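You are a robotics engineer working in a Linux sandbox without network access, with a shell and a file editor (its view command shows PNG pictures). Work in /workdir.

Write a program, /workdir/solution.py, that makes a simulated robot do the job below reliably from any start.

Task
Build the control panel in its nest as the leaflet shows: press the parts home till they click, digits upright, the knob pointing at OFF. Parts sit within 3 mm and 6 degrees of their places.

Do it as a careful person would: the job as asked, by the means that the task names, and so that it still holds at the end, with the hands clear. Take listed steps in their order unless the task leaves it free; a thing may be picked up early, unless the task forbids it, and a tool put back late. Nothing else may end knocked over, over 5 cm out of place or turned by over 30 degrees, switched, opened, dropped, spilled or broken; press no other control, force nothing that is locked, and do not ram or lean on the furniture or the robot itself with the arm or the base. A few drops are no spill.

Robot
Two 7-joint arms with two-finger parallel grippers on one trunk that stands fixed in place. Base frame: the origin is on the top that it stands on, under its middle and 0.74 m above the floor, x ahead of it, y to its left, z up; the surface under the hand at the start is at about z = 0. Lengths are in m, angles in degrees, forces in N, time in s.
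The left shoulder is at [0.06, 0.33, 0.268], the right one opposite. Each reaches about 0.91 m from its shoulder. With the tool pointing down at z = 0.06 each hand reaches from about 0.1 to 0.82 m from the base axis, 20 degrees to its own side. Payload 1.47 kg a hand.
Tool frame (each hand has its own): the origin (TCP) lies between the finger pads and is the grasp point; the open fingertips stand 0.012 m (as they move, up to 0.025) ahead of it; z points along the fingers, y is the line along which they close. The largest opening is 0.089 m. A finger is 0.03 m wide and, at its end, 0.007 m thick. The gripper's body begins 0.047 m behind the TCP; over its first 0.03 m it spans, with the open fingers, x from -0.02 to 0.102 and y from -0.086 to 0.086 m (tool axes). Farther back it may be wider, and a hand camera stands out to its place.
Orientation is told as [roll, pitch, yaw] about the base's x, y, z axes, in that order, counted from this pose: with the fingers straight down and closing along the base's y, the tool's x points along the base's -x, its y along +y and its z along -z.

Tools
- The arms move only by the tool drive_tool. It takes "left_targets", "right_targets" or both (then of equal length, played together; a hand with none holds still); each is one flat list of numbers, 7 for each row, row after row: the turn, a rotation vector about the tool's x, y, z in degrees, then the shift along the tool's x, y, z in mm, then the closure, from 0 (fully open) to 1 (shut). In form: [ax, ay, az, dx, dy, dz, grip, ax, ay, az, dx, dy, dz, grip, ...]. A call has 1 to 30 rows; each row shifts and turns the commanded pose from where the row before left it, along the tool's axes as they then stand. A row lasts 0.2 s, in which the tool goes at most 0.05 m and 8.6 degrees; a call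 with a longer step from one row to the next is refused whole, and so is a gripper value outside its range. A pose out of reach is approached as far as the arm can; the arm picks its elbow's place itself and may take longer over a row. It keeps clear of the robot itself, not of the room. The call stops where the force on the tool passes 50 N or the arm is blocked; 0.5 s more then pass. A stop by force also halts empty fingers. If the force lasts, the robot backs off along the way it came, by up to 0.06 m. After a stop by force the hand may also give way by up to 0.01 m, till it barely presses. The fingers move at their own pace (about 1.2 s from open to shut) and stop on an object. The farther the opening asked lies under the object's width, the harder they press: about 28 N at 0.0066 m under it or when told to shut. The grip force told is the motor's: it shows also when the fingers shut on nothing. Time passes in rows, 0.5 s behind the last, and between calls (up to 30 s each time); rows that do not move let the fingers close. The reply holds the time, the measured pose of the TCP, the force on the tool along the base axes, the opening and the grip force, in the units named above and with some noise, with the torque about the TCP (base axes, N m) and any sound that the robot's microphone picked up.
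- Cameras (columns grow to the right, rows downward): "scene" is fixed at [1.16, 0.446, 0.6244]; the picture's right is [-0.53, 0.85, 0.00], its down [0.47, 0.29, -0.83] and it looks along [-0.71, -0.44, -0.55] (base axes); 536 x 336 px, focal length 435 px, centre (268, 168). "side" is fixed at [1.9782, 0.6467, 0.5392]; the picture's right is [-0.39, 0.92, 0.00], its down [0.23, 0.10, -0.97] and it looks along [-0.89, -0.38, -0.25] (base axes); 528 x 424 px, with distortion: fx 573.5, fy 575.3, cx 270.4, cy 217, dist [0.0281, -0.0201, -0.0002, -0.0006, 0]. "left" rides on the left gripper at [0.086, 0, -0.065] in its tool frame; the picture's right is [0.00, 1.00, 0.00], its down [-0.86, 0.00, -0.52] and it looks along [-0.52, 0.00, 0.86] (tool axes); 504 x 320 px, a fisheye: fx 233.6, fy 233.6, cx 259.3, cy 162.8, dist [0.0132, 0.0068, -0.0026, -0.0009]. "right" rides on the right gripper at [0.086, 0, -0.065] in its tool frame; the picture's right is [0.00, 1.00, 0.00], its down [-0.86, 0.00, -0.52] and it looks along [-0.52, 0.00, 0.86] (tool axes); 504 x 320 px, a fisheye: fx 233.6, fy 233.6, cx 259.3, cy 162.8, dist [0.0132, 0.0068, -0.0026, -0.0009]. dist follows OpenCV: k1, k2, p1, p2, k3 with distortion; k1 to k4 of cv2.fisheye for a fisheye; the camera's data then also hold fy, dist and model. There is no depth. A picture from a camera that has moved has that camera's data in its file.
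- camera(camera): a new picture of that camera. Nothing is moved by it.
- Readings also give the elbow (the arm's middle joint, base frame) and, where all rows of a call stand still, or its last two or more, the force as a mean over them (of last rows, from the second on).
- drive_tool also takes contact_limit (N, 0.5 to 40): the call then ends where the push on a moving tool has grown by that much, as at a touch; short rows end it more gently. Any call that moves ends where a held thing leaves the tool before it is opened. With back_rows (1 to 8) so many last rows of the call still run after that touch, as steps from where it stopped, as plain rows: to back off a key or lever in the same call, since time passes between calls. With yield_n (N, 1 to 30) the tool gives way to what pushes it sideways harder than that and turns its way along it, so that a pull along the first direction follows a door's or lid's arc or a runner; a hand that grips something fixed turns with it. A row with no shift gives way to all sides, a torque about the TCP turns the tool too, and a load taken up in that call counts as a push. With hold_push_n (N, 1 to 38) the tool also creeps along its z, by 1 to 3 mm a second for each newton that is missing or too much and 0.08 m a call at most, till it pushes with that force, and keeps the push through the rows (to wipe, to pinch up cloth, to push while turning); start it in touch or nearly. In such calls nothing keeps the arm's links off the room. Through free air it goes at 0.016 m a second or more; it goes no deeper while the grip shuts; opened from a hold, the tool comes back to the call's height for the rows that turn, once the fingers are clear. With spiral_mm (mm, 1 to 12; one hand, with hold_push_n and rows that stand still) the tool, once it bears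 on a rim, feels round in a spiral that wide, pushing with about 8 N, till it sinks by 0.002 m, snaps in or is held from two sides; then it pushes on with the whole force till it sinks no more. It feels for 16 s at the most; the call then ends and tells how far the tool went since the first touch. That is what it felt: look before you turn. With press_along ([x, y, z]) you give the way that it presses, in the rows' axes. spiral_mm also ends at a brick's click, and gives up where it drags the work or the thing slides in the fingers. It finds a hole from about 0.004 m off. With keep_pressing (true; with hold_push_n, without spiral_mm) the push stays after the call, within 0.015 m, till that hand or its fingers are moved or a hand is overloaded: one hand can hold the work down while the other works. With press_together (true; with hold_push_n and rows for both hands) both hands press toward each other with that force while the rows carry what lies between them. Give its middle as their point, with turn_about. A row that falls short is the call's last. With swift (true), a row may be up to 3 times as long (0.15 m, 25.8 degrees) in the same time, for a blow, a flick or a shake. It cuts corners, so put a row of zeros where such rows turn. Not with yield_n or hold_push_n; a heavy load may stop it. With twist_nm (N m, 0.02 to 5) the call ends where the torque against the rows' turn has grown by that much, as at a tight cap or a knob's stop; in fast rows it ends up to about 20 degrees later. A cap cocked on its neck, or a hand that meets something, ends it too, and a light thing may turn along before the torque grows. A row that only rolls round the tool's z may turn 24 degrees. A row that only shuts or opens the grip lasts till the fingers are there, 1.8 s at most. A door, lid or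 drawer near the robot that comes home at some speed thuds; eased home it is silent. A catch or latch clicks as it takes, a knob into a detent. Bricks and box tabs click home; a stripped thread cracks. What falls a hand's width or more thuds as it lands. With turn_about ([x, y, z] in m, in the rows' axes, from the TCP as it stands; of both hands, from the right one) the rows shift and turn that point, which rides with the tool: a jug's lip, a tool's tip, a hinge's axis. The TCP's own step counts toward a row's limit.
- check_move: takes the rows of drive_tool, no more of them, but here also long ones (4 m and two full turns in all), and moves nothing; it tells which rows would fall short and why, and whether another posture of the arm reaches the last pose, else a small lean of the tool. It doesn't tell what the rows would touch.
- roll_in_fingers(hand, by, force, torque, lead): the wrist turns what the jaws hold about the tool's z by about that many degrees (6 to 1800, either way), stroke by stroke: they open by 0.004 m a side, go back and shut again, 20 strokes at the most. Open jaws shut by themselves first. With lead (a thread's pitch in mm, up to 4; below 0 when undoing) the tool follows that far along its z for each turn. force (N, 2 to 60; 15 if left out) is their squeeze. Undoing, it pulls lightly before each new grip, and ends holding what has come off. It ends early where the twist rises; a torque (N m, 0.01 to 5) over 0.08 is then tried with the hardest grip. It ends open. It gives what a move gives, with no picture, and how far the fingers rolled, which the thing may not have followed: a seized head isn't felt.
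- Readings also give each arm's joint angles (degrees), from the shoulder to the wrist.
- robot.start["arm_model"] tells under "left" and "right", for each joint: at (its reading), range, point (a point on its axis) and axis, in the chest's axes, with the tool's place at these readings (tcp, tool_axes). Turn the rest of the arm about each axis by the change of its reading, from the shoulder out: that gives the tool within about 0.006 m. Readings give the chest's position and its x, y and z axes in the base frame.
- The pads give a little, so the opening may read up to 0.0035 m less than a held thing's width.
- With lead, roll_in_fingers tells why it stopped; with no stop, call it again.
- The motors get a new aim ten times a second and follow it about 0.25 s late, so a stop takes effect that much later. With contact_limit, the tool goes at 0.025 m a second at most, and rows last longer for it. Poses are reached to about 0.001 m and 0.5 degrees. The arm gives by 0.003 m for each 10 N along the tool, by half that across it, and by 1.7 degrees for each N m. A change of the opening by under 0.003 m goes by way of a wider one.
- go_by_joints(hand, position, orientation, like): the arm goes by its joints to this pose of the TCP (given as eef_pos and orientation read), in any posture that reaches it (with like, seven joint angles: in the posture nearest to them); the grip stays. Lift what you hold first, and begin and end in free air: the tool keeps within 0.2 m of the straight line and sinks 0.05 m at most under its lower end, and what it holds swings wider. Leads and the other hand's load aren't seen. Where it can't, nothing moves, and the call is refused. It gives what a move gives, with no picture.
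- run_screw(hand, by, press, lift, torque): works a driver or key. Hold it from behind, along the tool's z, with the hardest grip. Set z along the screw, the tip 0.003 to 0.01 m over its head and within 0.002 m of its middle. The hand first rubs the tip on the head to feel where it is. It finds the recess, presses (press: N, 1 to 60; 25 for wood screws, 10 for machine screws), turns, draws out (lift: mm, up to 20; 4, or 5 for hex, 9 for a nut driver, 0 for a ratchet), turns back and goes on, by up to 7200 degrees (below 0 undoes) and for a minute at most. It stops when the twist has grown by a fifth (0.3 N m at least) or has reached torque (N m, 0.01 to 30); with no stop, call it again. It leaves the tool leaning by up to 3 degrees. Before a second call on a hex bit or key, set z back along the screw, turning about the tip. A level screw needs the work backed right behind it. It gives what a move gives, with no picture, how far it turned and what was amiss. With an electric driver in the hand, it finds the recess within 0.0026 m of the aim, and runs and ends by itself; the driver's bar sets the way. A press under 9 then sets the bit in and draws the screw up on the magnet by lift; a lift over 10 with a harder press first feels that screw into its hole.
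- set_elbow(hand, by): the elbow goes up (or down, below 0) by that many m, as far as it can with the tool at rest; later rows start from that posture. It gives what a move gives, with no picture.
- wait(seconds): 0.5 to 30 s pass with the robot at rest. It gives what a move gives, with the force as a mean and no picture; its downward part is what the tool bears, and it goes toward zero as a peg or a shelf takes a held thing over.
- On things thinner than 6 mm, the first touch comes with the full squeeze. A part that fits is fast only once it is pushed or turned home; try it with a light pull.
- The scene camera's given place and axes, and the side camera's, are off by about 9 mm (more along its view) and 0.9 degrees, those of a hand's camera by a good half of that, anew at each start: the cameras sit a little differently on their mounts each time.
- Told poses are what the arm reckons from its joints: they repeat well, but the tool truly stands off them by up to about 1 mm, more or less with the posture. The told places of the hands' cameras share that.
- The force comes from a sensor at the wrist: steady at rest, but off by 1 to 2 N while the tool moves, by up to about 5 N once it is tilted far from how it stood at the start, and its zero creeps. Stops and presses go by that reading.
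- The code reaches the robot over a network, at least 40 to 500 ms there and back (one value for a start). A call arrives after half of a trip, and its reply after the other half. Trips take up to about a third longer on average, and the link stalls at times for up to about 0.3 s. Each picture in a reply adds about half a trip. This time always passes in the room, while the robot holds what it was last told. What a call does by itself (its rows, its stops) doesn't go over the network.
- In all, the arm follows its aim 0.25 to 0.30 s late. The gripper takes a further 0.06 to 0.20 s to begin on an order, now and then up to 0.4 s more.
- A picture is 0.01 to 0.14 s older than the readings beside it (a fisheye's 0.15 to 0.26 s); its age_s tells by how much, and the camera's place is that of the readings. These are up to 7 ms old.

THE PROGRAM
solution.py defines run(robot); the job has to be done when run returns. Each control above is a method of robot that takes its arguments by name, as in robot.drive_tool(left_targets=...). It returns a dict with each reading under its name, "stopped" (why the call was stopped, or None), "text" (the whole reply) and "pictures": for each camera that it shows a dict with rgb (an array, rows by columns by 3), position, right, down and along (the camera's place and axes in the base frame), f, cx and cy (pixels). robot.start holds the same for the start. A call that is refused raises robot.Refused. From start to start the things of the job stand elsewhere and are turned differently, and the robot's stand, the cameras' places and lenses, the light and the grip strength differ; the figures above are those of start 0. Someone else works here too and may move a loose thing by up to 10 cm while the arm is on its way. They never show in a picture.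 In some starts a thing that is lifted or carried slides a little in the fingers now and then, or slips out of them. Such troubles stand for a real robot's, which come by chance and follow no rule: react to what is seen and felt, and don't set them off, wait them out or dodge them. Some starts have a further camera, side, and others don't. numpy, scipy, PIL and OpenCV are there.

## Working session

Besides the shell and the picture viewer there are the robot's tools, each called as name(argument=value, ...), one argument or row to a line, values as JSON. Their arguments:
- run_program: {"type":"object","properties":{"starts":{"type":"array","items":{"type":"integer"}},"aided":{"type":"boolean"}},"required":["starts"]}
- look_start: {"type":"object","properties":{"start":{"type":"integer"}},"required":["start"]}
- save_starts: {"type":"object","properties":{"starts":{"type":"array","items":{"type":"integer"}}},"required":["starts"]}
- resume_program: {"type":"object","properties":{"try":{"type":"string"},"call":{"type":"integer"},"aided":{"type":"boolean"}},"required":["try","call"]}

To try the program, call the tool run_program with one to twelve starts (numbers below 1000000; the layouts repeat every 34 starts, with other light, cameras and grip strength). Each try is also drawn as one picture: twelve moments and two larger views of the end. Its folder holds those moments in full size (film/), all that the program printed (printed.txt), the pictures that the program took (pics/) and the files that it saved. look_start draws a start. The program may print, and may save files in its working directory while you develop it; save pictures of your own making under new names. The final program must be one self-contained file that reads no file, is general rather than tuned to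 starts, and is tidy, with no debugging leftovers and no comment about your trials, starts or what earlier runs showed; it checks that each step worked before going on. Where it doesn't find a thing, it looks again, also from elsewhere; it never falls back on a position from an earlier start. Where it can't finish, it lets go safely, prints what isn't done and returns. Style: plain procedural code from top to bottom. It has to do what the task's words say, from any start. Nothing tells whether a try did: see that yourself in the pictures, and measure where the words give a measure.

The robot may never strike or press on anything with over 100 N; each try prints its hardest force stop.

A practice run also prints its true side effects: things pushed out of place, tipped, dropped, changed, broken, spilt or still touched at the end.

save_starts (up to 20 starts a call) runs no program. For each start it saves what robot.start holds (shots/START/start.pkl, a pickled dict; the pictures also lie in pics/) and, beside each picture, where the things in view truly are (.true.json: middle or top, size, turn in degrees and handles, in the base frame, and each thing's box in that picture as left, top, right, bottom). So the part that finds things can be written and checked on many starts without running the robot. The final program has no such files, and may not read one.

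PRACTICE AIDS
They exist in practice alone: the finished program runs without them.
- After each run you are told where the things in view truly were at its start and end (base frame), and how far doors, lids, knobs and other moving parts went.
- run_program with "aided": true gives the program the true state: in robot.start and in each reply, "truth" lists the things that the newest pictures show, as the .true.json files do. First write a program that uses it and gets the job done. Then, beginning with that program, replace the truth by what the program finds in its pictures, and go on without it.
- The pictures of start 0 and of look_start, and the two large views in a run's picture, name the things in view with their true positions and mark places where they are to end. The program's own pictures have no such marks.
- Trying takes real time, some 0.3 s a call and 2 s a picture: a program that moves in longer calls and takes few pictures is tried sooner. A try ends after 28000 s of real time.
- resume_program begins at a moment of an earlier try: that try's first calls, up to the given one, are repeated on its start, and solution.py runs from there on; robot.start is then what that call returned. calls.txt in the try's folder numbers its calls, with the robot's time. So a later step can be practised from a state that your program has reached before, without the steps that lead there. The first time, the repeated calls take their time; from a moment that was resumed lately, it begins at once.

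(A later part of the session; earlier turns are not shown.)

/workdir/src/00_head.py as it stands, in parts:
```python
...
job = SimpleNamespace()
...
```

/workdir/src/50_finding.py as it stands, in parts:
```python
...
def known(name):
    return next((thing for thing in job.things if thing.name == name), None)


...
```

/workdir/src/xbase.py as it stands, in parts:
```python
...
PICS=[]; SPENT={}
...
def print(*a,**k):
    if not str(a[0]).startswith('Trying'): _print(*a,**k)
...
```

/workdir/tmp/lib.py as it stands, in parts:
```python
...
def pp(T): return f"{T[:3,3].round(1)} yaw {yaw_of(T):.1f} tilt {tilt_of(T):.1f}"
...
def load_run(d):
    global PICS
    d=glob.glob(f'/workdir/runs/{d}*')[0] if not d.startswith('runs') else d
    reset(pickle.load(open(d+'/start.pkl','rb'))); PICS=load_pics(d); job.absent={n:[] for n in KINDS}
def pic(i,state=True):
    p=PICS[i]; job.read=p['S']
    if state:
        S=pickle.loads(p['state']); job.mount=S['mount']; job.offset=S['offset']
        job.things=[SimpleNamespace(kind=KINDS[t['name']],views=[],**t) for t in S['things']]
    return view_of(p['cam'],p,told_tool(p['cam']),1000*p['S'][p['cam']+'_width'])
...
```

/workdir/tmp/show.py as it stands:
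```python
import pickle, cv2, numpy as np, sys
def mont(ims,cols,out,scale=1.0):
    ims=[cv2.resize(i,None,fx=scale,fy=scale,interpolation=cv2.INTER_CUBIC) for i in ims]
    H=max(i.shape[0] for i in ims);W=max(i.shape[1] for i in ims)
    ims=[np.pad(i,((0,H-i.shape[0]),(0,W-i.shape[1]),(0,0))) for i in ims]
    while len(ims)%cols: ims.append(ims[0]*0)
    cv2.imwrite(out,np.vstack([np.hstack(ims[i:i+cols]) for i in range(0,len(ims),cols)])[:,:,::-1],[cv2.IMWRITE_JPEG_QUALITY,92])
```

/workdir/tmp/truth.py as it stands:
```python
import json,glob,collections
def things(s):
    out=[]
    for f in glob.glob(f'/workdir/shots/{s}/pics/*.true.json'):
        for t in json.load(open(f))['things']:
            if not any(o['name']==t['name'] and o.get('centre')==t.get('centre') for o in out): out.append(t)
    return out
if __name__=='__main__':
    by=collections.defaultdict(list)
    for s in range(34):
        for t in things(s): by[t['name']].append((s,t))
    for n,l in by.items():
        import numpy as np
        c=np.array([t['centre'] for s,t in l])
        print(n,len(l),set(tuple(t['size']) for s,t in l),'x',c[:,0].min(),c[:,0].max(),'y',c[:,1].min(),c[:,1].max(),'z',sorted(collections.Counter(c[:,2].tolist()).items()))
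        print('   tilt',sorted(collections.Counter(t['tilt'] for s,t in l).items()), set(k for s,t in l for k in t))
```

run_program(
  starts=[63,64,65,66,91,68,43,47,62],
  aided=true,
)

```text
start 63: the program ran to its end; ended at 1654 s after 960 calls; force stops 0; side effects: none; picture: runs/040_start63/film.png
truly, at the start (base frame, m): panel housing middle [0.482, 0.048, 0.015], turned 179.0 degrees; circuit board middle [0.613, -0.27, 0.03], turned 174.0 degrees; light ring middle [0.744, -0.036, 0.013], turned 45.0 degrees; relay middle [0.375, 0.11, 0.009], turned -145.0 degrees; relay middle [0.708, 0.03, 0.009], turned 106.0 degrees; display module middle [0.861, -0.136, 0.01], turned 140.0 degrees; buzzer middle [0.803, 0.026, 0.009], turned -149.0 degrees; fascia middle [0.279, -0.169, 0.016], turned 177.0 degrees; red power button middle [0.2, 0.132, 0.009], turned -162.0 degrees; grey option button middle [0.538, 0.17, 0.009], turned -102.0 degrees; grey option button middle [0.074, -0.206, 0.009], turned 82.0 degrees; grey option button middle [0.167, -0.099, 0.009], turned -102.0 degrees; grey option button middle [0.102, -0.048, 0.009], turned -26.0 degrees; grey option button middle [0.292, 0.188, 0.009], turned -161.0 degrees; green start button middle [0.288, 0.126, 0.009], turned -161.0 degrees; display window middle [0.225, -0.082, 0.006], turned 174.0 degrees
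truly, at the end (base frame, m): panel housing middle [0.469, -0.05, 0.027], turned 0.0 degrees; circuit board middle [0.47, -0.05, 0.04], turned -180.0 degrees; light ring middle [0.542, -0.05, 0.035], turned 137.0 degrees; relay middle [0.588, -0.061, 0.033], turned -180.0 degrees; relay middle [0.35, -0.061, 0.033], turned 0.0 degrees; display module middle [0.43, -0.061, 0.034], turned 180.0 degrees; buzzer middle [0.382, -0.061, 0.033], turned -101.0 degrees; fascia middle [0.469, -0.05, 0.042], turned -180.0 degrees; red power button middle [0.589, -0.034, 0.049], turned 29.0 degrees; grey option button middle [0.441, -0.034, 0.049], turned -132.0 degrees; grey option button middle [0.415, -0.035, 0.049], turned 26.0 degrees; grey option button middle [0.467, -0.034, 0.049], turned 154.0 degrees; grey option button middle [0.389, -0.035, 0.049], turned -88.0 degrees; grey option button middle [0.493, -0.034, 0.049], turned -88.0 degrees; green start button middle [0.351, -0.035, 0.049], turned 119.0 degrees; display window middle [0.429, -0.061, 0.05], turned -180.0 degrees
KNOB -0.5
All parts are in.
MB 354 seated 17 hitches 1 cpu 253

start 64: the program ran to its end; ended at 1767 s after 1021 calls; force stops 0; side effects: none; picture: runs/040_start64/film.png
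truly, at the start (base frame, m): panel housing middle [0.451, 0.21, 0.015], turned 143.0 degrees; circuit board middle [0.529, -0.161, 0.028], turned 109.0 degrees; light ring middle [0.754, -0.085, 0.013], turned -45.0 degrees; relay middle [0.737, 0.09, 0.009], turned -109.0 degrees; relay middle [0.658, -0.021, 0.009], turned 159.0 degrees; display module middle [0.719, -0.017, 0.01], turned -158.0 degrees; buzzer middle [0.613, 0.211, 0.009], turned -46.0 degrees; fascia middle [0.254, -0.12, 0.016], turned 180.0 degrees; red power button middle [0.099, 0.141, 0.009], turned -179.0 degrees; grey option button middle [0.378, -0.212, 0.009], turned -95.0 degrees; grey option button middle [0.044, -0.124, 0.009], turned 8.0 degrees; grey option button middle [0.181, 0.162, 0.009], turned -38.0 degrees; grey option button middle [0.281, 0.185, 0.009], turned -88.0 degrees; grey option button middle [0.179, -0.019, 0.009], turned 52.0 degrees; green start button middle [0.38, 0.109, 0.009], turned -174.0 degrees; display window middle [0.264, -0.23, 0.006], turned 45.0 degrees
truly, at the end (base frame, m): panel housing middle [0.419, 0.0, 0.027], turned 0.0 degrees; circuit board middle [0.42, 0.0, 0.04], turned 180.0 degrees; light ring middle [0.492, 0.0, 0.035], turned -120.0 degrees; relay middle [0.538, -0.012, 0.033], turned -180.0 degrees; relay middle [0.3, -0.011, 0.033], turned 0.0 degrees; display module middle [0.38, -0.011, 0.034], turned 180.0 degrees; buzzer middle [0.332, -0.011, 0.033], turned 121.0 degrees; fascia middle [0.419, 0.0, 0.042], turned 180.0 degrees; red power button middle [0.539, 0.016, 0.049], turned -105.0 degrees; grey option button middle [0.391, 0.016, 0.049], turned 111.0 degrees; grey option button middle [0.443, 0.016, 0.049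], turned 8.0 degrees; grey option button middle [0.365, 0.016, 0.049], turned 69.0 degrees; grey option button middle [0.417, 0.016, 0.049], turned -163.0 degrees; grey option button middle [0.339, 0.016, 0.049], turned -154.0 degrees; green start button middle [0.301, 0.016, 0.049], turned -104.0 degrees; display window middle [0.379, -0.011, 0.05], turned 0.0 degrees
KNOB -1.1
All parts are in.
MB 354 seated 17 hitches 1 cpu 259

start 65: the program ran to its end; ended at 1580 s after 1000 calls; force stops 0; side effects: none; picture: runs/040_start65/film.png
truly, at the start (base frame, m): panel housing middle [0.517, 0.204, 0.015], turned -28.0 degrees; circuit board middle [0.67, -0.18, 0.033], turned -176.0 degrees; light ring middle [0.741, -0.01, 0.013], turned 90.0 degrees; relay middle [0.622, -0.114, 0.009], turned 152.0 degrees; relay middle [0.81, -0.034, 0.009], turned -161.0 degrees; display module middle [0.443, 0.065, 0.01], turned -164.0 degrees; buzzer middle [0.714, -0.073, 0.009], turned -46.0 degrees; fascia middle [0.382, -0.141, 0.015], turned 84.0 degrees; red power button middle [0.298, 0.127, 0.009], turned -117.0 degrees; grey option button middle [0.322, 0.198, 0.009], turned -160.0 degrees; grey option button middle [0.454, -0.142, 0.009], turned 38.0 degrees; grey option button middle [0.251, -0.087, 0.009], turned 100.0 degrees; grey option button middle [0.567, 0.02, 0.009], turned -24.0 degrees; grey option button middle [0.506, 0.086, 0.009], turned -22.0 degrees; green start button middle [0.238, -0.05, 0.009], turned -110.0 degrees; display window middle [0.303, 0.069, 0.006], turned -149.0 degrees
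truly, at the end (base frame, m): panel housing middle [0.469, -0.051, 0.027], turned 180.0 degrees; circuit board middle [0.47, -0.051, 0.04], turned 180.0 degrees; light ring middle [0.541, -0.051, 0.035], turned -112.0 degrees; relay middle [0.588, -0.062, 0.033], turned -1.0 degrees; relay middle [0.35, -0.061, 0.033], turned 0.0 degrees; display module middle [0.43, -0.062, 0.034], turned 180.0 degrees; buzzer middle [0.382, -0.061, 0.033], turned 170.0 degrees; fascia middle [0.469, -0.051, 0.042], turned 180.0 degrees; red power button middle [0.589, -0.035, 0.049], turned -43.0 degrees; grey option button middle [0.441, -0.035, 0.049], turned -25.0 degrees; grey option button middle [0.467, -0.035, 0.049], turned 128.0 degrees; grey option button middle [0.493, -0.035, 0.049], turned -154.0 degrees; grey option button middle [0.415, -0.034, 0.049], turned 66.0 degrees; grey option button middle [0.389, -0.034, 0.049], turned -163.0 degrees; green start button middle [0.351, -0.034, 0.049], turned -8.0 degrees; display window middle [0.429, -0.061, 0.05], turned 180.0 degrees
POP 388
KNOB -0.6
All parts are in.
MB 353 seated 17 hitches 2 cpu 217

start 66: the program ran to its end; ended at 1373 s after 875 calls; force stops 0; side effects: none; picture: runs/040_start66/film.png
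truly, at the start (base frame, m): panel housing middle [0.549, 0.194, 0.015], turned 174.0 degrees; circuit board middle [0.772, -0.13, 0.027], turned -3.0 degrees; light ring middle [0.768, 0.013, 0.013], turned -158.0 degrees; relay middle [0.757, 0.148, 0.009], turned -8.0 degrees; relay middle [0.781, 0.084, 0.009], turned -10.0 degrees; display module middle [0.897, 0.103, 0.01], turned 89.0 degrees; buzzer middle [0.659, 0.114, 0.009], turned 119.0 degrees; fascia middle [0.362, -0.119, 0.016], turned -179.0 degrees; red power button middle [0.163, -0.164, 0.009], turned -142.0 degrees; grey option button middle [0.577, -0.133, 0.009], turned 175.0 degrees; grey option button middle [0.205, -0.037, 0.009], turned 82.0 degrees; grey option button middle [0.382, 0.104, 0.009], turned -99.0 degrees; grey option button middle [0.149, 0.133, 0.009], turned -58.0 degrees; grey option button middle [0.269, 0.004, 0.009], turned -93.0 degrees; green start button middle [0.255, 0.209, 0.009], turned 56.0 degrees; display window middle [0.625, -0.223, 0.006], turned 24.0 degrees
truly, at the end (base frame, m): panel housing middle [0.52, 0.0, 0.027], turned 180.0 degrees; circuit board middle [0.52, 0.0, 0.04], turned 180.0 degrees; light ring middle [0.592, 0.0, 0.035], turned -9.0 degrees; relay middle [0.638, -0.011, 0.033], turned 0.0 degrees; relay middle [0.4, -0.011, 0.033], turned 0.0 degrees; display module middle [0.48, -0.011, 0.034], turned 180.0 degrees; buzzer middle [0.432, -0.011, 0.033], turned -61.0 degrees; fascia middle [0.52, 0.0, 0.042], turned 180.0 degrees; red power button middle [0.64, 0.016, 0.049], turned 131.0 degrees; grey option button middle [0.518, 0.016, 0.049], turned 141.0 degrees; grey option button middle [0.544, 0.016, 0.049], turned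 -99.0 degrees; grey option button middle [0.466, 0.016, 0.049], turned 146.0 degrees; grey option button middle [0.492, 0.016, 0.049], turned -174.0 degrees; grey option button middle [0.44, 0.016, 0.049], turned -3.0 degrees; green start button middle [0.402, 0.016, 0.049], turned 18.0 degrees; display window middle [0.48, -0.011, 0.05], turned 0.0 degrees
truly, parts that move: bench meter range knob turns from 0 (shut) to 180 (open) degrees: 0 at the start, 0 to 0 on the way, 0 at the end
KNOB 0.5
All parts are in.
MB 354 seated 17 hitches 0 cpu 227

start 91: the program ran to its end; ended at 1566 s after 1009 calls; force stops 0; side effects: none; picture: runs/040_start91/film.png
truly, at the start (base frame, m): panel housing middle [0.454, 0.081, 0.015], turned -180.0 degrees; circuit board middle [0.525, -0.223, 0.031], turned -91.0 degrees; light ring middle [0.771, 0.045, 0.013], turned -2.0 degrees; relay middle [0.744, -0.07, 0.009], turned -106.0 degrees; relay middle [0.676, -0.075, 0.009], turned 82.0 degrees; display module middle [0.679, 0.168, 0.01], turned -133.0 degrees; buzzer middle [0.845, 0.12, 0.009], turned 171.0 degrees; fascia middle [0.277, -0.231, 0.011], turned -18.0 degrees; red power button middle [0.369, 0.021, 0.009], turned 135.0 degrees; grey option button middle [0.165, 0.237, 0.009], turned -110.0 degrees; grey option button middle [0.456, 0.026, 0.009], turned -30.0 degrees; grey option button middle [0.451, 0.153, 0.009], turned 140.0 degrees; grey option button middle [0.139, 0.198, 0.009], turned -174.0 degrees; grey option button middle [0.247, -0.064, 0.009], turned 30.0 degrees; green start button middle [0.204, 0.186, 0.009], turned 43.0 degrees; display window middle [0.128, -0.063, 0.006], turned 159.0 degrees
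truly, at the end (base frame, m): panel housing middle [0.47, -0.05, 0.027], turned -180.0 degrees; circuit board middle [0.47, -0.049, 0.04], turned 180.0 degrees; light ring middle [0.542, -0.05, 0.035], turned 140.0 degrees; relay middle [0.588, -0.06, 0.033], turned 0.0 degrees; relay middle [0.35, -0.06, 0.033], turned 1.0 degrees; display module middle [0.43, -0.06, 0.034], turned -180.0 degrees; buzzer middle [0.382, -0.06, 0.033], turned -142.0 degrees; fascia middle [0.47, -0.05, 0.042], turned 180.0 degrees; red power button middle [0.59, -0.034, 0.049], turned 42.0 degrees; grey option button middle [0.39, -0.034, 0.049], turned -166.0 degrees; grey option button middle [0.416, -0.034, 0.049], turned 63.0 degrees; grey option button middle [0.468, -0.034, 0.049], turned 42.0 degrees; grey option button middle [0.442, -0.034, 0.049], turned -74.0 degrees; grey option button middle [0.494, -0.034, 0.049], turned 45.0 degrees; green start button middle [0.352, -0.034, 0.049], turned -63.0 degrees; display window middle [0.43, -0.061, 0.05], turned -180.0 degrees
KNOB 1.9
All parts are in.
MB 355 seated 17 hitches 1 cpu 267

start 68: the program ran to its end; ended at 1523 s after 990 calls; force stops 0; side effects: none; picture: runs/040_start68/film.png
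truly, at the start (base frame, m): panel housing middle [0.525, 0.169, 0.015], turned 46.0 degrees; circuit board middle [0.699, -0.175, 0.031], turned 177.0 degrees; light ring middle [0.701, -0.074, 0.013], turned -120.0 degrees; relay middle [0.727, 0.159, 0.009], turned -49.0 degrees; relay middle [0.714, 0.117, 0.009], turned -13.0 degrees; display module middle [0.665, -0.277, 0.01], turned 65.0 degrees; buzzer middle [0.858, -0.034, 0.009], turned 8.0 degrees; fascia middle [0.226, -0.201, 0.015], turned -9.0 degrees; red power button middle [0.176, 0.162, 0.009], turned 9.0 degrees; grey option button middle [0.478, -0.172, 0.009], turned 160.0 degrees; grey option button middle [0.253, 0.153, 0.009], turned -36.0 degrees; grey option button middle [0.218, 0.142, 0.009], turned 53.0 degrees; grey option button middle [0.173, -0.096, 0.009], turned 173.0 degrees; grey option button middle [0.261, -0.009, 0.009], turned 101.0 degrees; green start button middle [0.188, 0.256, 0.009], turned -148.0 degrees; display window middle [0.231, -0.08, 0.006], turned 161.0 degrees
truly, at the end (base frame, m): panel housing middle [0.47, -0.051, 0.027], turned 180.0 degrees; circuit board middle [0.47, -0.051, 0.04], turned 180.0 degrees; light ring middle [0.542, -0.051, 0.035], turned -99.0 degrees; relay middle [0.35, -0.061, 0.033], turned 0.0 degrees; relay middle [0.588, -0.062, 0.033], turned -180.0 degrees; display module middle [0.43, -0.062, 0.034], turned -180.0 degrees; buzzer middle [0.382, -0.062, 0.033], turned -16.0 degrees; fascia middle [0.47, -0.051, 0.042], turned -180.0 degrees; red power button middle [0.59, -0.035, 0.049], turned -90.0 degrees; grey option button middle [0.416, -0.035, 0.049], turned -7.0 degrees; grey option button middle [0.442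, -0.035, 0.049], turned -114.0 degrees; grey option button middle [0.494, -0.035, 0.049], turned -137.0 degrees; grey option button middle [0.468, -0.035, 0.049], turned 7.0 degrees; grey option button middle [0.389, -0.035, 0.049], turned -77.0 degrees; green start button middle [0.352, -0.035, 0.049], turned 121.0 degrees; display window middle [0.43, -0.062, 0.05], turned -179.0 degrees
POP 905
KNOB -0.8
All parts are in.
MB 354 seated 17 hitches 3 cpu 245

start 43: the program ran to its end; ended at 2001 s after 1023 calls; force stops 0; side effects: none; picture: runs/040_start43/film.png
truly, at the start (base frame, m): panel housing middle [0.743, 0.18, 0.015], turned 149.0 degrees; circuit board middle [0.492, -0.016, 0.034], turned 161.0 degrees; light ring middle [0.776, -0.075, 0.013], turned 176.0 degrees; relay middle [0.74, -0.023, 0.009], turned 43.0 degrees; relay middle [0.519, 0.152, 0.009], turned 48.0 degrees; display module middle [0.673, -0.27, 0.01], turned -159.0 degrees; buzzer middle [0.846, -0.185, 0.009], turned 162.0 degrees; fascia middle [0.368, -0.243, 0.012], turned -173.0 degrees; red power button middle [0.474, -0.143, 0.009], turned -25.0 degrees; grey option button middle [0.27, 0.233, 0.009], turned -91.0 degrees; grey option button middle [0.247, 0.108, 0.009], turned -127.0 degrees; grey option button middle [0.202, -0.082, 0.009], turned -146.0 degrees; grey option button middle [0.286, -0.072, 0.009], turned -87.0 degrees; grey option button middle [0.358, -0.109, 0.009], turned -28.0 degrees; green start button middle [0.074, 0.096, 0.009], turned -109.0 degrees; display window middle [0.414, -0.276, 0.006], turned 37.0 degrees
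truly, at the end (base frame, m): panel housing middle [0.52, -0.05, 0.027], turned 180.0 degrees; circuit board middle [0.52, -0.051, 0.04], turned 180.0 degrees; light ring middle [0.592, -0.051, 0.035], turned 135.0 degrees; relay middle [0.638, -0.062, 0.033], turned -179.0 degrees; relay middle [0.4, -0.061, 0.033], turned 1.0 degrees; display module middle [0.48, -0.062, 0.034], turned 180.0 degrees; buzzer middle [0.432, -0.062, 0.033], turned 103.0 degrees; fascia middle [0.52, -0.05, 0.042], turned 180.0 degrees; red power button middle [0.64, -0.035, 0.049], turned -125.0 degrees; grey option button middle [0.466, -0.034, 0.049], turned -3.0 degrees; grey option button middle [0.544, -0.034, 0.049], turned 79.0 degrees; grey option button middle [0.492, -0.034, 0.049], turned -80.0 degrees; grey option button middle [0.518, -0.034, 0.049], turned 62.0 degrees; grey option button middle [0.44, -0.034, 0.049], turned -73.0 degrees; green start button middle [0.402, -0.034, 0.049], turned 84.0 degrees; display window middle [0.48, -0.061, 0.05], turned 0.0 degrees
KNOB -1.3
All parts are in.
MB 353 seated 17 hitches 2 cpu 261

start 47: the program ran to its end; ended at 1741 s after 929 calls; force stops 0; side effects: none; picture: runs/040_start47/film.png
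truly, at the start (base frame, m): panel housing middle [0.601, 0.186, 0.015], turned -22.0 degrees; circuit board middle [0.637, -0.218, 0.032], turned 7.0 degrees; light ring middle [0.766, -0.121, 0.013], turned 93.0 degrees; relay middle [0.723, 0.055, 0.009], turned -161.0 degrees; relay middle [0.545, -0.119, 0.009], turned -79.0 degrees; display module middle [0.761, -0.022, 0.01], turned -74.0 degrees; buzzer middle [0.818, -0.018, 0.009], turned -43.0 degrees; fascia middle [0.305, -0.212, 0.015], turned -7.0 degrees; red power button middle [0.433, -0.134, 0.009], turned -109.0 degrees; grey option button middle [0.378, 0.177, 0.009], turned 11.0 degrees; grey option button middle [0.507, 0.061, 0.009], turned 103.0 degrees; grey option button middle [0.274, 0.115, 0.009], turned -105.0 degrees; grey option button middle [0.283, 0.067, 0.009], turned 110.0 degrees; grey option button middle [0.267, 0.217, 0.009], turned 21.0 degrees; green start button middle [0.113, -0.13, 0.009], turned -150.0 degrees; display window middle [0.327, 0.098, 0.006], turned 91.0 degrees
truly, at the end (base frame, m): panel housing middle [0.47, -0.049, 0.027], turned 0.0 degrees; circuit board middle [0.47, -0.049, 0.04], turned 180.0 degrees; light ring middle [0.542, -0.05, 0.035], turned 6.0 degrees; relay middle [0.35, -0.06, 0.033], turned -180.0 degrees; relay middle [0.588, -0.061, 0.033], turned 0.0 degrees; display module middle [0.43, -0.06, 0.034], turned -180.0 degrees; buzzer middle [0.382, -0.06, 0.033], turned -158.0 degrees; fascia middle [0.47, -0.049, 0.042], turned -180.0 degrees; red power button middle [0.59, -0.033, 0.049], turned -110.0 degrees; grey option button middle [0.494, -0.033, 0.049], turned -66.0 degrees; grey option button middle [0.416, -0.033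, 0.049], turned 33.0 degrees; grey option button middle [0.468, -0.033, 0.049], turned 146.0 degrees; grey option button middle [0.39, -0.033, 0.049], turned 102.0 degrees; grey option button middle [0.442, -0.033, 0.049], turned -5.0 degrees; green start button middle [0.352, -0.034, 0.049], turned -150.0 degrees; display window middle [0.43, -0.06, 0.05], turned 0.0 degrees
KNOB -2.0
All parts are in.
MB 354 seated 17 hitches 2 cpu 225

start 62: the program ran to its end; ended at 2017 s after 1034 calls; force stops 0; side effects: none; picture: runs/040_start62/film.png
truly, at the start (base frame, m): panel housing middle [0.509, 0.117, 0.015], turned 178.0 degrees; circuit board middle [0.589, -0.126, 0.033], turned 104.0 degrees; light ring middle [0.766, 0.118, 0.013], turned -2.0 degrees; relay middle [0.728, -0.209, 0.009], turned 9.0 degrees; relay middle [0.755, -0.04, 0.009], turned -83.0 degrees; display module middle [0.84, 0.205, 0.01], turned -2.0 degrees; buzzer middle [0.535, 0.248, 0.009], turned -4.0 degrees; fascia middle [0.251, -0.087, 0.016], turned 168.0 degrees; red power button middle [0.271, 0.131, 0.009], turned -90.0 degrees; grey option button middle [0.444, -0.199, 0.009], turned -154.0 degrees; grey option button middle [0.458, 0.208, 0.009], turned 12.0 degrees; grey option button middle [0.257, 0.172, 0.009], turned -29.0 degrees; grey option button middle [0.32, 0.156, 0.009], turned 89.0 degrees; grey option button middle [0.552, 0.201, 0.009], turned -116.0 degrees; green start button middle [0.194, 0.135, 0.009], turned -24.0 degrees; display window middle [0.172, 0.187, 0.006], turned -155.0 degrees
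truly, at the end (base frame, m): panel housing middle [0.52, 0.0, 0.027], turned 0.0 degrees; circuit board middle [0.52, 0.0, 0.04], turned -180.0 degrees; light ring middle [0.592, 0.0, 0.035], turned 148.0 degrees; relay middle [0.4, -0.011, 0.033], turned 1.0 degrees; relay middle [0.638, -0.011, 0.033], turned -180.0 degrees; display module middle [0.48, -0.011, 0.034], turned -180.0 degrees; buzzer middle [0.432, -0.011, 0.033], turned -160.0 degrees; fascia middle [0.52, 0.0, 0.042], turned -180.0 degrees; red power button middle [0.639, 0.016, 0.049], turned -161.0 degrees; grey option button middle [0.439, 0.016, 0.049], turned 40.0 degrees; grey option button middle [0.491, 0.016, 0.049], turned 99.0 degrees; grey option button middle [0.517, 0.016, 0.049], turned -117.0 degrees; grey option button middle [0.543, 0.016, 0.049], turned 18.0 degrees; grey option button middle [0.465, 0.016, 0.049], turned 41.0 degrees; green start button middle [0.401, 0.016, 0.049], turned -99.0 degrees; display window middle [0.48, -0.011, 0.05], turned 0.0 degrees
KNOB 0.6
All parts are in.
MB 355 seated 17 hitches 5 cpu 258
```

```bash
cd /workdir; cp -r src old/src_040; for s in 65 68; do n=$(grep pop runs/040_start$s/trace.txt | cut -d' ' -f1); grep -B3 -A2 pop runs/040_start$s/trace.txt | sed -E 's/stopped in.*tool got/STOP/' | cut -c1-220; grep -B2 -A3 pop runs/040_start$s/log.txt | cut -c1-200; done; grep -H -E "HITCH|pressed on|knob turned|comb" runs/040_*/log.txt | cut -c15-140 | sed 's/.log.txt//'
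```

```text
385 drive l {} [429.8 -56.1  87.9] [0.0, 0.2, -90.0] w 44.1 F [-0.4, -0.3, 0.3] [ 46  22   0 112   0  46 136]  
386 drive l {} [431.  -55.7  88.9] [-0.7, 0.4, -90.5] w 44.1 F [-0.5, 0.1, 0.0] [ 46  23   1 111   0  47 136]  
387 drive l {'contact_limit': 5} [430.3 -56.2  58.3] [-0.1, 0.2, -90.5] w 44.1 F [-0.2, -0.3, 0.9] [ 46  26   0 113   0  42 136] STOP ['heard: snap']
388 drive l {} [430.8 -55.7  58.4] [-0.1, 0.2, -90.0] w 59.8 F [-0.2, -0.1, 0.6] [ 46  26   0 113   0  42 136]  ['heard: pop']
389 drive l {} [430.9 -56.5 121.8] [-0.1, 0.2, -90.0] w 59.8 F [-0.1, 0.2, 0.4] [ 46  19   0 110   0  51 136]  
392 go_by l {} [459.7  91.6 262.3] [-0.1, 0.2, -120.0] w 59.8 F [-0.5, -0.3, 0.2] [ 34  -2  -3 113   0  69  91]  
383/58  in hand [0. -0.4 0.1 -0. 0.1 -0.3] [0.78] | true [0.2 -0.1 0.2] tilt 0/0 yaw -0
387/58  base [0.2 -0.6 0.1] touch [-0.2 -0.3 0. ] [-0.2, -0.3, 0.9] heard: snap
391/59  seated [0.8 0. -0.5] [0.65] heard: snapheard: pop | true [0.2 -0.1 -0. ] tilt 0/0 yaw 0
402/59  pressed on display [0.1 2.4 -0.4] [-3.4, -0.2, 11.2] heard: snap 4
411/61 RING [741.3 -9.3 -0. ] yaw -9.6 tilt 0.0 0.86 2.3 675 | true [-0.3 -0.7 0. ] tilt 0/0
411/61 MOVE ring left [735.7 -6.7 36.7] yaw -24.6 tilt 165.0 -> [407.9 151.6 36.7] yaw -165.0 tilt 165.0
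902 drive l {'contact_limit': 5} [430.9 -64.8  73.9] [0.1, 0.1, -89.5] w 50.0 F [0.7, -0.6, 0.9] [ 47  25   0 111   0  44 137] STOP 
903 drive l {'contact_limit': 5} [430.8 -64.7  73.8] [0.1, 0.1, -89.5] w 50.0 F [1.0, -0.4, 1.0] [ 47  25   0 111   0  44 137] STOP 
904 drive l {'hold_push_n': 12} [430.8 -64.9  73.3] [0.2, 0.0, -89.5] w 50.0 F [-3.7, 4.2, 11.6] [ 47  25   0 111   0  44 137]  ['heard: snap']
905 drive l {} [430.9 -64.7  73.9] [0.2, 0.0, -89.5] w 65.9 F [0.8, -0.7, -0.6] [ 47  25   0 111   0  44 137]  ['heard: pop']
906 drive l {} [430.8 -64.3 132.1] [0.3, -0.1, -89.5] w 65.9 F [1.1, -0.7, -1.1] [ 47  19   0 109   0  52 137]  
909 go_by l {} [432.  -62.8 145.2] [0.2, -0.1, -89.5] w 65.9 F [0.9, -0.7, -0.6] [ 47  18   0 108   0  54 137]  
903/132  base [0.1 -1. 0.1] touch [-0.4 -0.1 1.1] [1.0, -0.4, 1.0] 
904/132  press False [-0.4 -0.3 0.6] [-3.7, 4.2, 11.6] heard: snap 
908/133  seated [-0.2 -1.1 0.4] [0.69] heard: snapheard: pop | true [-0.8 1.3 1. ] tilt 0/0 yaw -1
915/133  pressed on window [0.9 -1. 1.5] [-2.7, 3.1, 13.0] heard: snap 13
934/135 KNOB [87.4 -100.4 -0. ] yaw 119.7 tilt 0.0 0.6 1.6 1443 | true [-0.4 0.4 0. ] tilt 0/0 yaw -2
940/136  hover [0.2 -0.7 0. -0. 0. -0.8] [0.32] | true [-0.6 1.2 0. ] tilt 0/0 yaw -1
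43:166/29 HITCH the board slipped out of the fingers
43:285/49 HITCH the fingers did not close on the buzzer
47:325/52 HITCH the left arm was stopped or lost its load
47:482/77 HITCH the fingers did not close on the ring
62:493/75 HITCH the left arm was stopped or lost its load
62:531/83 HITCH the fascia is not where it was
62:556/89 HITCH the hands can't get at the fascia
62:563/91 HITCH the hands can't get at the fascia
62:569/93 HITCH the hands can't get at the fascia
63:356/58 HITCH the right arm finds no free way
64:131/23 HITCH the housing has been moved
65:402/59  pressed on display [0.1 2.4 -0.4] [-3.4, -0.2, 11.2] heard: snap 4
65:491/71 HITCH the fascia slipped out of the fingers
65:574/87 HITCH the left arm was stopped or lost its load
68:545/85 HITCH the grey button won't go home
68:632/96 HITCH the grey button won't go home
68:915/133  pressed on window [0.9 -1. 1.5] [-2.7, 3.1, 13.0] heard: snap 13
68:940/136 HITCH the knob is no longer where it was
91:678/107 HITCH the fingers did not close on the grey button
```

```bash
cd /workdir; p(){ awk -F/ -v a=$2 -v b=$3 '$1>=a && $1<=b' runs/040_start$1/log.txt | cut -c1-190; echo; }; p 62 480 640 | grep -v -E "in hand|grip|laid"; p 68 520 650 | grep -v hover; p 63 345 370; grep -B2 -A1 OFF runs/040_start63/trace.txt | awk '$1>345 && $1<360' | cut -c1-200
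```

```text
481/74 FASCIA [251.2 -87.1 10.6] yaw 168.5 tilt 4.0 0.92 0.92 964 | true [0.5 0.1 -3.6] tilt 4/4 yaw -1
486/75  hover [0.3 0. 0.1 -0.3 -0. -0.1] [0.91] | true [0.2 0. -3.7] tilt 4/4 yaw -0
493/75 HITCH the left arm was stopped or lost its load
509/79  hint 3 [547.4 -23.1 0.4] yaw -0.1 tilt 0.6 1.5 False | true [-31.3 28. 38.6] tilt 0/1 yaw -2
531/83  merit 0.0 [569.8 -21.7 -2.7] yaw 180.0 tilt 4.6 | true [-53.8 27.4 41.7] tilt 0/5 yaw -2
531/83 HITCH the fascia is not where it was
538/85  hint 1 [517.4 -12.3 14.8] yaw 179.9 tilt 15.7 1.52 False | true [-1. 14.9 24.5] tilt 0/16 yaw -2
556/89 FASCIA [524.7 -0.4 11.4] yaw -2.8 tilt 16.0 0.66 0.66 1104 | true [-10.9 4.2 27.9] tilt 0/16 yaw 1
556/89 HITCH the hands can't get at the fascia
563/91 FASCIA [515. -0.9 10.7] yaw -3.3 tilt 17.7 0.69 0.69 1118 | true [-1.5 4.7 28.8] tilt 0/18 yaw 1
563/91 HITCH the hands can't get at the fascia
569/93 FASCIA [514.5 -4.4 12.5] yaw -4.7 tilt 17.9 0.69 0.69 1129 | true [-0.7 7.9 27. ] tilt 0/18 yaw 3
569/93 HITCH the hands can't get at the fascia
581/95 FASCIA [516.7 -3.1 16.9] yaw -4.3 tilt 16.4 0.69 0.69 1151 | true [-2.7 6.6 22.5] tilt 0/16 yaw 2
581/95 MOVE fascia right [462.2 6.8 61.1] yaw -1.6 tilt 169.5 -> [446.6 126. 25.7] yaw -0.0 tilt 165.0
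586/96  hover [0.3 0.2 2.9 0.4 -1.4 -0. ] [0.53] | true [-2.8 6.5 19.5] tilt 0/15 yaw 2
605/99 FASCIA [503.2 125.5 0.6] yaw -178.8 tilt 0.2 0.93 0.93 1201 | true [-0.1 0.5 -3.6] tilt 0/0 yaw -0
615/100  hover [-0.4 0.1 -0.1 -0. 0. -0.1] [0.91] | true [0.2 0.4 -3.5] tilt 0/0 yaw -0
629/101  base [0. 0. 0.] touch [-0.8 0.2 2.7] [-1.7, 1.0, 1.1] 
630/101  press True [-1. -0.2 0.2] [-0.2, 0.9, 0.5] heard: snap it sank and bears again, or is held from
634/102  seated [-1. 0.1 0.4] [0.86] heard: snap | true [0.6 0.2 -3. ] tilt 0/0 yaw 0

523/83  base [-0.6 -0.8 0.1] touch [0.4 -0.3 -0. ] [-0.2, 0.0, 0.8] 
524/83  press False [0.7 0.2 -1.2] [-3.2, 1.9, 12.1] 
525/83  press False [0.9 0.2 -1.2] [-6.2, 5.0, 19.6] 
529/84  in hand [0.1 0.2 -0. -0. 0.1 0. ] [0.16] | true [-0.3 1. 1.1] tilt 1/0
534/84  base [0.8 -0.3 -0.1] touch [0.5 -0. 0.1] [-0.2, -0.2, 0.5] 
535/84  press False [0.4 0.1 -1.3] [-4.5, 4.3, 11.6] 
536/84  press False [0.4 0.1 -1.3] [-8.2, 7.8, 19.6] 
541/85  in hand [-0.1 0.1 -0. 0. -0. -0. ] [0.09] | true [-1. -0.1 -0.1] tilt 0/0
543/85  laid [0.3 -0.8 0.1 -0.1 0.2 -0.1] [0.6, -0.6, 1.1]
545/85 HITCH the grey button won't go home
554/87 GREY BUTTON [252.4 152.6 -0. ] yaw -102.4 tilt 0.0 0.47 1.52 852 | true [0.6 0.4 0. ] tilt 0/0
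568/88  grip [-0.1 0.6 0.2 0.2 0.4 -0.2] 0.0
573/89  in hand [0.3 -0.3 0. 0. 0.3 -0. ] [0.23] | true [-0.8 -0.7 0.3] tilt 1/0
576/89  base [0.2 0.3 -0. ] touch [0.4 0.8 0.6] [0.1, -0.2, 0.7] 
577/89  press False [0.4 1.2 -0.7] [-4.8, -2.9, 12.6] heard: snap 
581/90  seated [0.9 0.1 0. ] [0.6] heard: snap | true [-0.7 0.3 -0.8] tilt 0/0
588/92 GREY BUTTON [479.5 -172.9 0. ] yaw -0.3 tilt 0.0 0.61 1.69 899 | true [-0.5 -0.1 -0. ] tilt 0/0
600/93  grip [-0.6 0.3 0.9 0.4 -0.1 0.1] 0.0
605/94  in hand [0.1 0.4 -0. -0. 0.1 0. ] [0.19] | true [0.7 0.1 1.2] tilt 1/0
610/94  base [-0.4 -0.2 0. ] touch [0.1 -0.1 -0.1] [0.2, -0.1, 0.9] 
611/94  press False [0.5 -0.2 -1.4] [-4.4, 2.8, 11.6] 
612/94  press False [0.5 -0.2 -1.5] [-7.9, 6.0, 19.9] 
616/95  in hand [0. 0.2 -0. 0. 0.1 0. ] [0.18] | true [-0.3 0.3 1.2] tilt 1/0
621/95  base [-0.1 0.1 -0. ] touch [0.1 -0.1 -0.4] [0.6, -0.2, 0.5] 
622/95  press False [0.5 -0.2 -1.3] [-2.9, 3.4, 11.4] 
623/95  press False [0.5 -0.2 -1.4] [-7.0, 7.6, 21.3] 
628/96  in hand [-0.1 0.1 -0. 0. 0.4 0. ] [0.22] | true [-1.3 -0.8 -0.4] tilt 1/1
630/96  laid [0.2 -0.4 -0.2 0.2 -0.2 0. ] [0.7, -0.1, 1.3]
632/96 HITCH the grey button won't go home
644/98 GREY BUTTON [479.1 -173.2 0. ] yaw -15.0 tilt 0.0 0.6 1.66 986 | true [-0.1 0.2 -0. ] tilt 0/0

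352/58  in hand [-0.6 -0.6 0.1 -0. 0.6 0.8] [0.41] | true [0. -0.8 -0. ] tilt 0/0 yaw 1
354/58  laid [-1.1 0.3 0.2 -0.1 0.1 0.1] [-0.3, -0.1, 0.0]
356/58 HITCH the right arm finds no free way
365/60 DISPLAY [857. -132.6 -0. ] yaw 140.2 tilt 0.0 0.64 1.75 654 | true [1. -1.4 0. ] tilt 0/0 yaw -0
365/60 MOVE display right [849.5 -141.6 33.8] yaw -129.8 tilt 150.0 -> [473.7 102. 33.8] yaw -0.0 tilt 150.0
370/61  hover [-0.1 -0.9 -0. -0. -0. 0.3] [0.55] | true [1.1 -0.5 0. ] tilt 0/0 yaw -0
```

```bash
cd /workdir; awk '($1>=513 && $1<=526)||($1>=567&&$1<=568)||($1>=576&&$1<=578)||($1>=599&&$1<=600)||($1>=610&&$1<=612)' runs/040_start68/trace.txt | grep -v go_by| sed -E 's/stopped in.*tool got/STOP/' | cut -c1-170; echo; grep -h hold_push runs/040_*/trace.txt runs/032_*/trace.txt | grep -E " w 1[345]\.[0-9] " | sed -E 's/.*drive ([lr]) \{(.*)\} \[ *[-0-9.]+ +[-0-9.]+ +([0-9.]+) *\].* w ([0-9.]+) .*/\1 \3 \4 &/' | awk '$2>70{print $1,$2,(/snap/?"S":"-")}' | sort -k2 -n | tr '\n' ';'; python - <<'E'
exec(open('tmp/lib.py').read()); load_run('040_start68'); pic(84); print(job.offset, [pp(known(n).pose) for n in ('nest','housing','board','fascia')]); print([(t['name'],t['centre'],t['foot_top_z']) for t in PICS[89]['truth'] if abs(t['centre'][1]+.05)<.03])
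E
```

```text
513 drive l {} [ 479.8 -171.6   35.8] [0.3, -0.2, 27.5] w 14.0 F [0.4, -0.7, -0.1] [  50   49    0   77   -1   54 -102]  
514 drive l {} [ 479.8 -171.8   99.8] [0.3, -0.2, 27.5] w 14.0 F [0.2, -0.3, -0.2] [  49   44    1   74   -1   62 -102]  
519 drive l {} [441.1 -34.1 106.2] [0.0, 0.0, -179.6] w 14.0 F [0.2, -0.2, 0.0] [ 45  19  -2 113   1  48  44]  
520 drive l {} [440.9 -35.  106.7] [0.6, 0.5, -179.6] w 14.0 F [0.4, -0.3, -0.2] [ 45  19  -2 114   1  46  44]  
521 drive l {} [441.  -35.  106.5] [0.5, 0.0, -179.6] w 14.0 F [0.1, -0.4, -0.4] [ 45  19  -1 114   1  47  43]  
522 drive l {'contact_limit': 5} [441.1 -34.1  76.4] [0.5, 0.4, 179.9] w 14.0 F [0.2, -0.5, 0.7] [ 45  22  -1 115   1  42  43] STOP 
523 drive l {'contact_limit': 5} [441.4 -34.9  76.5] [0.0, 0.6, -179.6] w 14.0 F [-0.2, 0.0, 0.8] [ 45  22  -2 115   0  43  44] STOP 
524 drive l {'hold_push_n': 12} [441.7 -34.4  75.3] [0.3, 0.4, -180.0] w 14.0 F [-3.2, 1.9, 12.1] [ 45  22  -1 115   1  43  43]  
525 drive l {'hold_push_n': 20} [441.9 -34.4  75.3] [0.3, 0.3, -180.0] w 14.0 F [-6.2, 5.0, 19.6] [ 45  22  -1 115   1  43  43]  
526 drive l {} [441.  -33.7 129.6] [0.3, 0.3, -180.0] w 14.0 F [0.3, -0.3, -0.2] [ 45  17  -1 113   0  50  43]  
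567 drive r {'contact_limit': 5} [252.9 153.4  35.1] [-0.4, 0.1, -102.5] w 29.5 F [-0.5, -0.8, 0.4] [ 65  26   3 117  -1  37  -8]  
568 drive r {} [252.9 153.5  35.3] [-0.4, 0.1, -102.6] w 14.0 F [-0.1, -0.6, 0.7] [ 65  26   3 117  -1  37  -8]  
576 drive r {'contact_limit': 5} [442.1 -35.4  76.7] [-0.1, 0.0, -179.9] w 14.0 F [0.1, -0.2, 0.7] [ 37  15   0 125   0  40  38] STOP 
577 drive r {'hold_push_n': 12} [442.1 -35.   75.4] [-0.3, 0.1, 179.6] w 14.0 F [-4.8, -2.9, 12.6] [ 37  15   0 125   0  39  38]  ['heard: snap']
578 drive r {} [442.  -35.1  75.4] [-0.2, 0.1, 179.6] w 29.5 F [-0.2, -0.8, 0.5] [ 38  15   0 125   0  39  38]  
599 drive l {'contact_limit': 5} [ 480.3 -172.1   36. ] [-0.1, 0.0, -0.2] w 29.5 F [0.2, 0.0, -0.2] [  49   49    2   77   -2   54 -129]  
600 drive l {} [ 480.2 -172.3   36. ] [0.4, -0.1, -0.2] w 14.0 F [0.3, 0.0, -0.2] [  49   49    2   76   -2   55 -129]  
610 drive l {'contact_limit': 5} [416.7 -34.7  76.6] [0.4, -0.3, -179.7] w 14.0 F [0.2, -0.1, 0.9] [ 46  20   0 119   1  42  45] STOP 
611 drive l {'hold_push_n': 12} [417.1 -34.8  75.3] [0.3, 0.0, -179.7] w 14.0 F [-4.4, 2.8, 11.6] [ 46  20   0 119   1  41  45]  
612 drive l {'hold_push_n': 20} [417.1 -34.8  75.2] [0.3, 0.0, -179.7] w 14.0 F [-7.9, 6.0, 19.9] [ 46  20   0 119   0  41  46]  

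l 73.3 S;l 73.4 S;r 73.5 S;r 73.6 S;r 73.6 S;l 73.7 S;r 73.7 S;r 73.7 S;l 73.8 S;l 73.9 S;l 74. S;l 74. S;l 74.1 S;l 74.1 S;l 74.3 S;l 74.3 S;r 74.3 S;r 74.3 S;r 74.3 S;l 74.4 S;l 74.4 S;l 74.4 S;l 74.4 S;r 74.4 S;l 74.5 S;l 74.5 S;l 74.5 S;l 74.5 S;l 74.5 S;r 74.5 S;r 74.5 S;r 74.5 S;r 74.5 S;r 74.5 S;l 74.6 S;l 74.6 S;l 74.6 S;l 74.6 S;l 74.6 S;l 74.6 S;r 74.6 S;r 74.6 S;r 74.6 S;r 74.6 S;r 74.6 S;l 74.7 S;l 74.7 S;l 74.7 S;l 74.7 S;r 74.7 S;r 74.7 S;r 74.7 S;l 74.8 S;l 74.9 S;l 74.9 S;l 74.9 S;l 74.9 S;r 74.9 S;r 74.9 S;r 74.9 S;r 74.9 S;l 75. S;l 75. S;l 75. S;l 75. S;l 75. S;l 75. S;r 75. S;r 75. S;r 75. S;r 75. S;r 75. S;l 75.1 S;l 75.1 S;r 75.1 S;r 75.1 S;r 75.1 S;l 75.2 -;l 75.2 -;l 75.2 -;l 75.2 S;l 75.2 S;l 75.2 S;r 75.2 S;r 75.2 S;r 75.2 S;l 75.3 -;l 75.3 -;l 75.3 -;l 75.3 -;l 75.3 S;l 75.3 S;l 75.3 S;r 75.3 S;r 75.3 S;r 75.3 S;r 75.3 S;r 75.3 S;r 75.3 S;r 75.3 S;r 75.3 S;r 75.3 S;l 75.4 -;l 75.4 S;l 75.4 S;l 75.4 S;l 75.4 S;r 75.4 S;r 75.4 S;r 75.4 S;l 75.5 S;l 75.5 S;r 75.5 S;r 75.5 S;l 75.6 S;r 75.6 S;r 75.7 S;l 75.8 S;r 75.9 S;l 76. S;r 76. S;r 76. S;r 76.1 S;r 76.2 S;l 76.6 S;l 77.3 S;r 77.4 S;{'left': array([-0.62, -0.28, -0.14]), 'right': array([ 0.62,  0.29, -0.14])} ['[469.8 -50.3   0. ] yaw -180.0 tilt 0.0', '[468.9 -49.9  12. ] yaw 180.0 tilt 0.0', '[469.9 -51.3  19.3] yaw -180.0 tilt 0.0', '[469.6 -51.6  36.2] yaw -180.0 tilt 0.1']
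[('panel housing', [0.47, -0.051, 0.027], [0.012, 0.042]), ('circuit board', [0.47, -0.05, 0.04], [0.019, 0.06]), ('light ring', [0.542, -0.05, 0.035], [0.022, 0.048]), ('relay', [0.35, -0.061, 0.033], [0.024, 0.041]), ('relay', [0.588, -0.062, 0.033], [0.024, 0.041]), ('display module', [0.43, -0.061, 0.034], [0.024, 0.044]), ('buzzer', [0.382, -0.061, 0.033], [0.024, 0.041]), ('fascia', [0.47, -0.051, 0.042], [0.036, 0.048]), ('grey option button', [0.442, -0.035, 0.049], [0.04, 0.058]), ('grey option button', [0.494, -0.035, 0.049], [0.04, 0.058]), ('grey option button', [0.468, -0.035, 0.049], [0.04, 0.058])]
```

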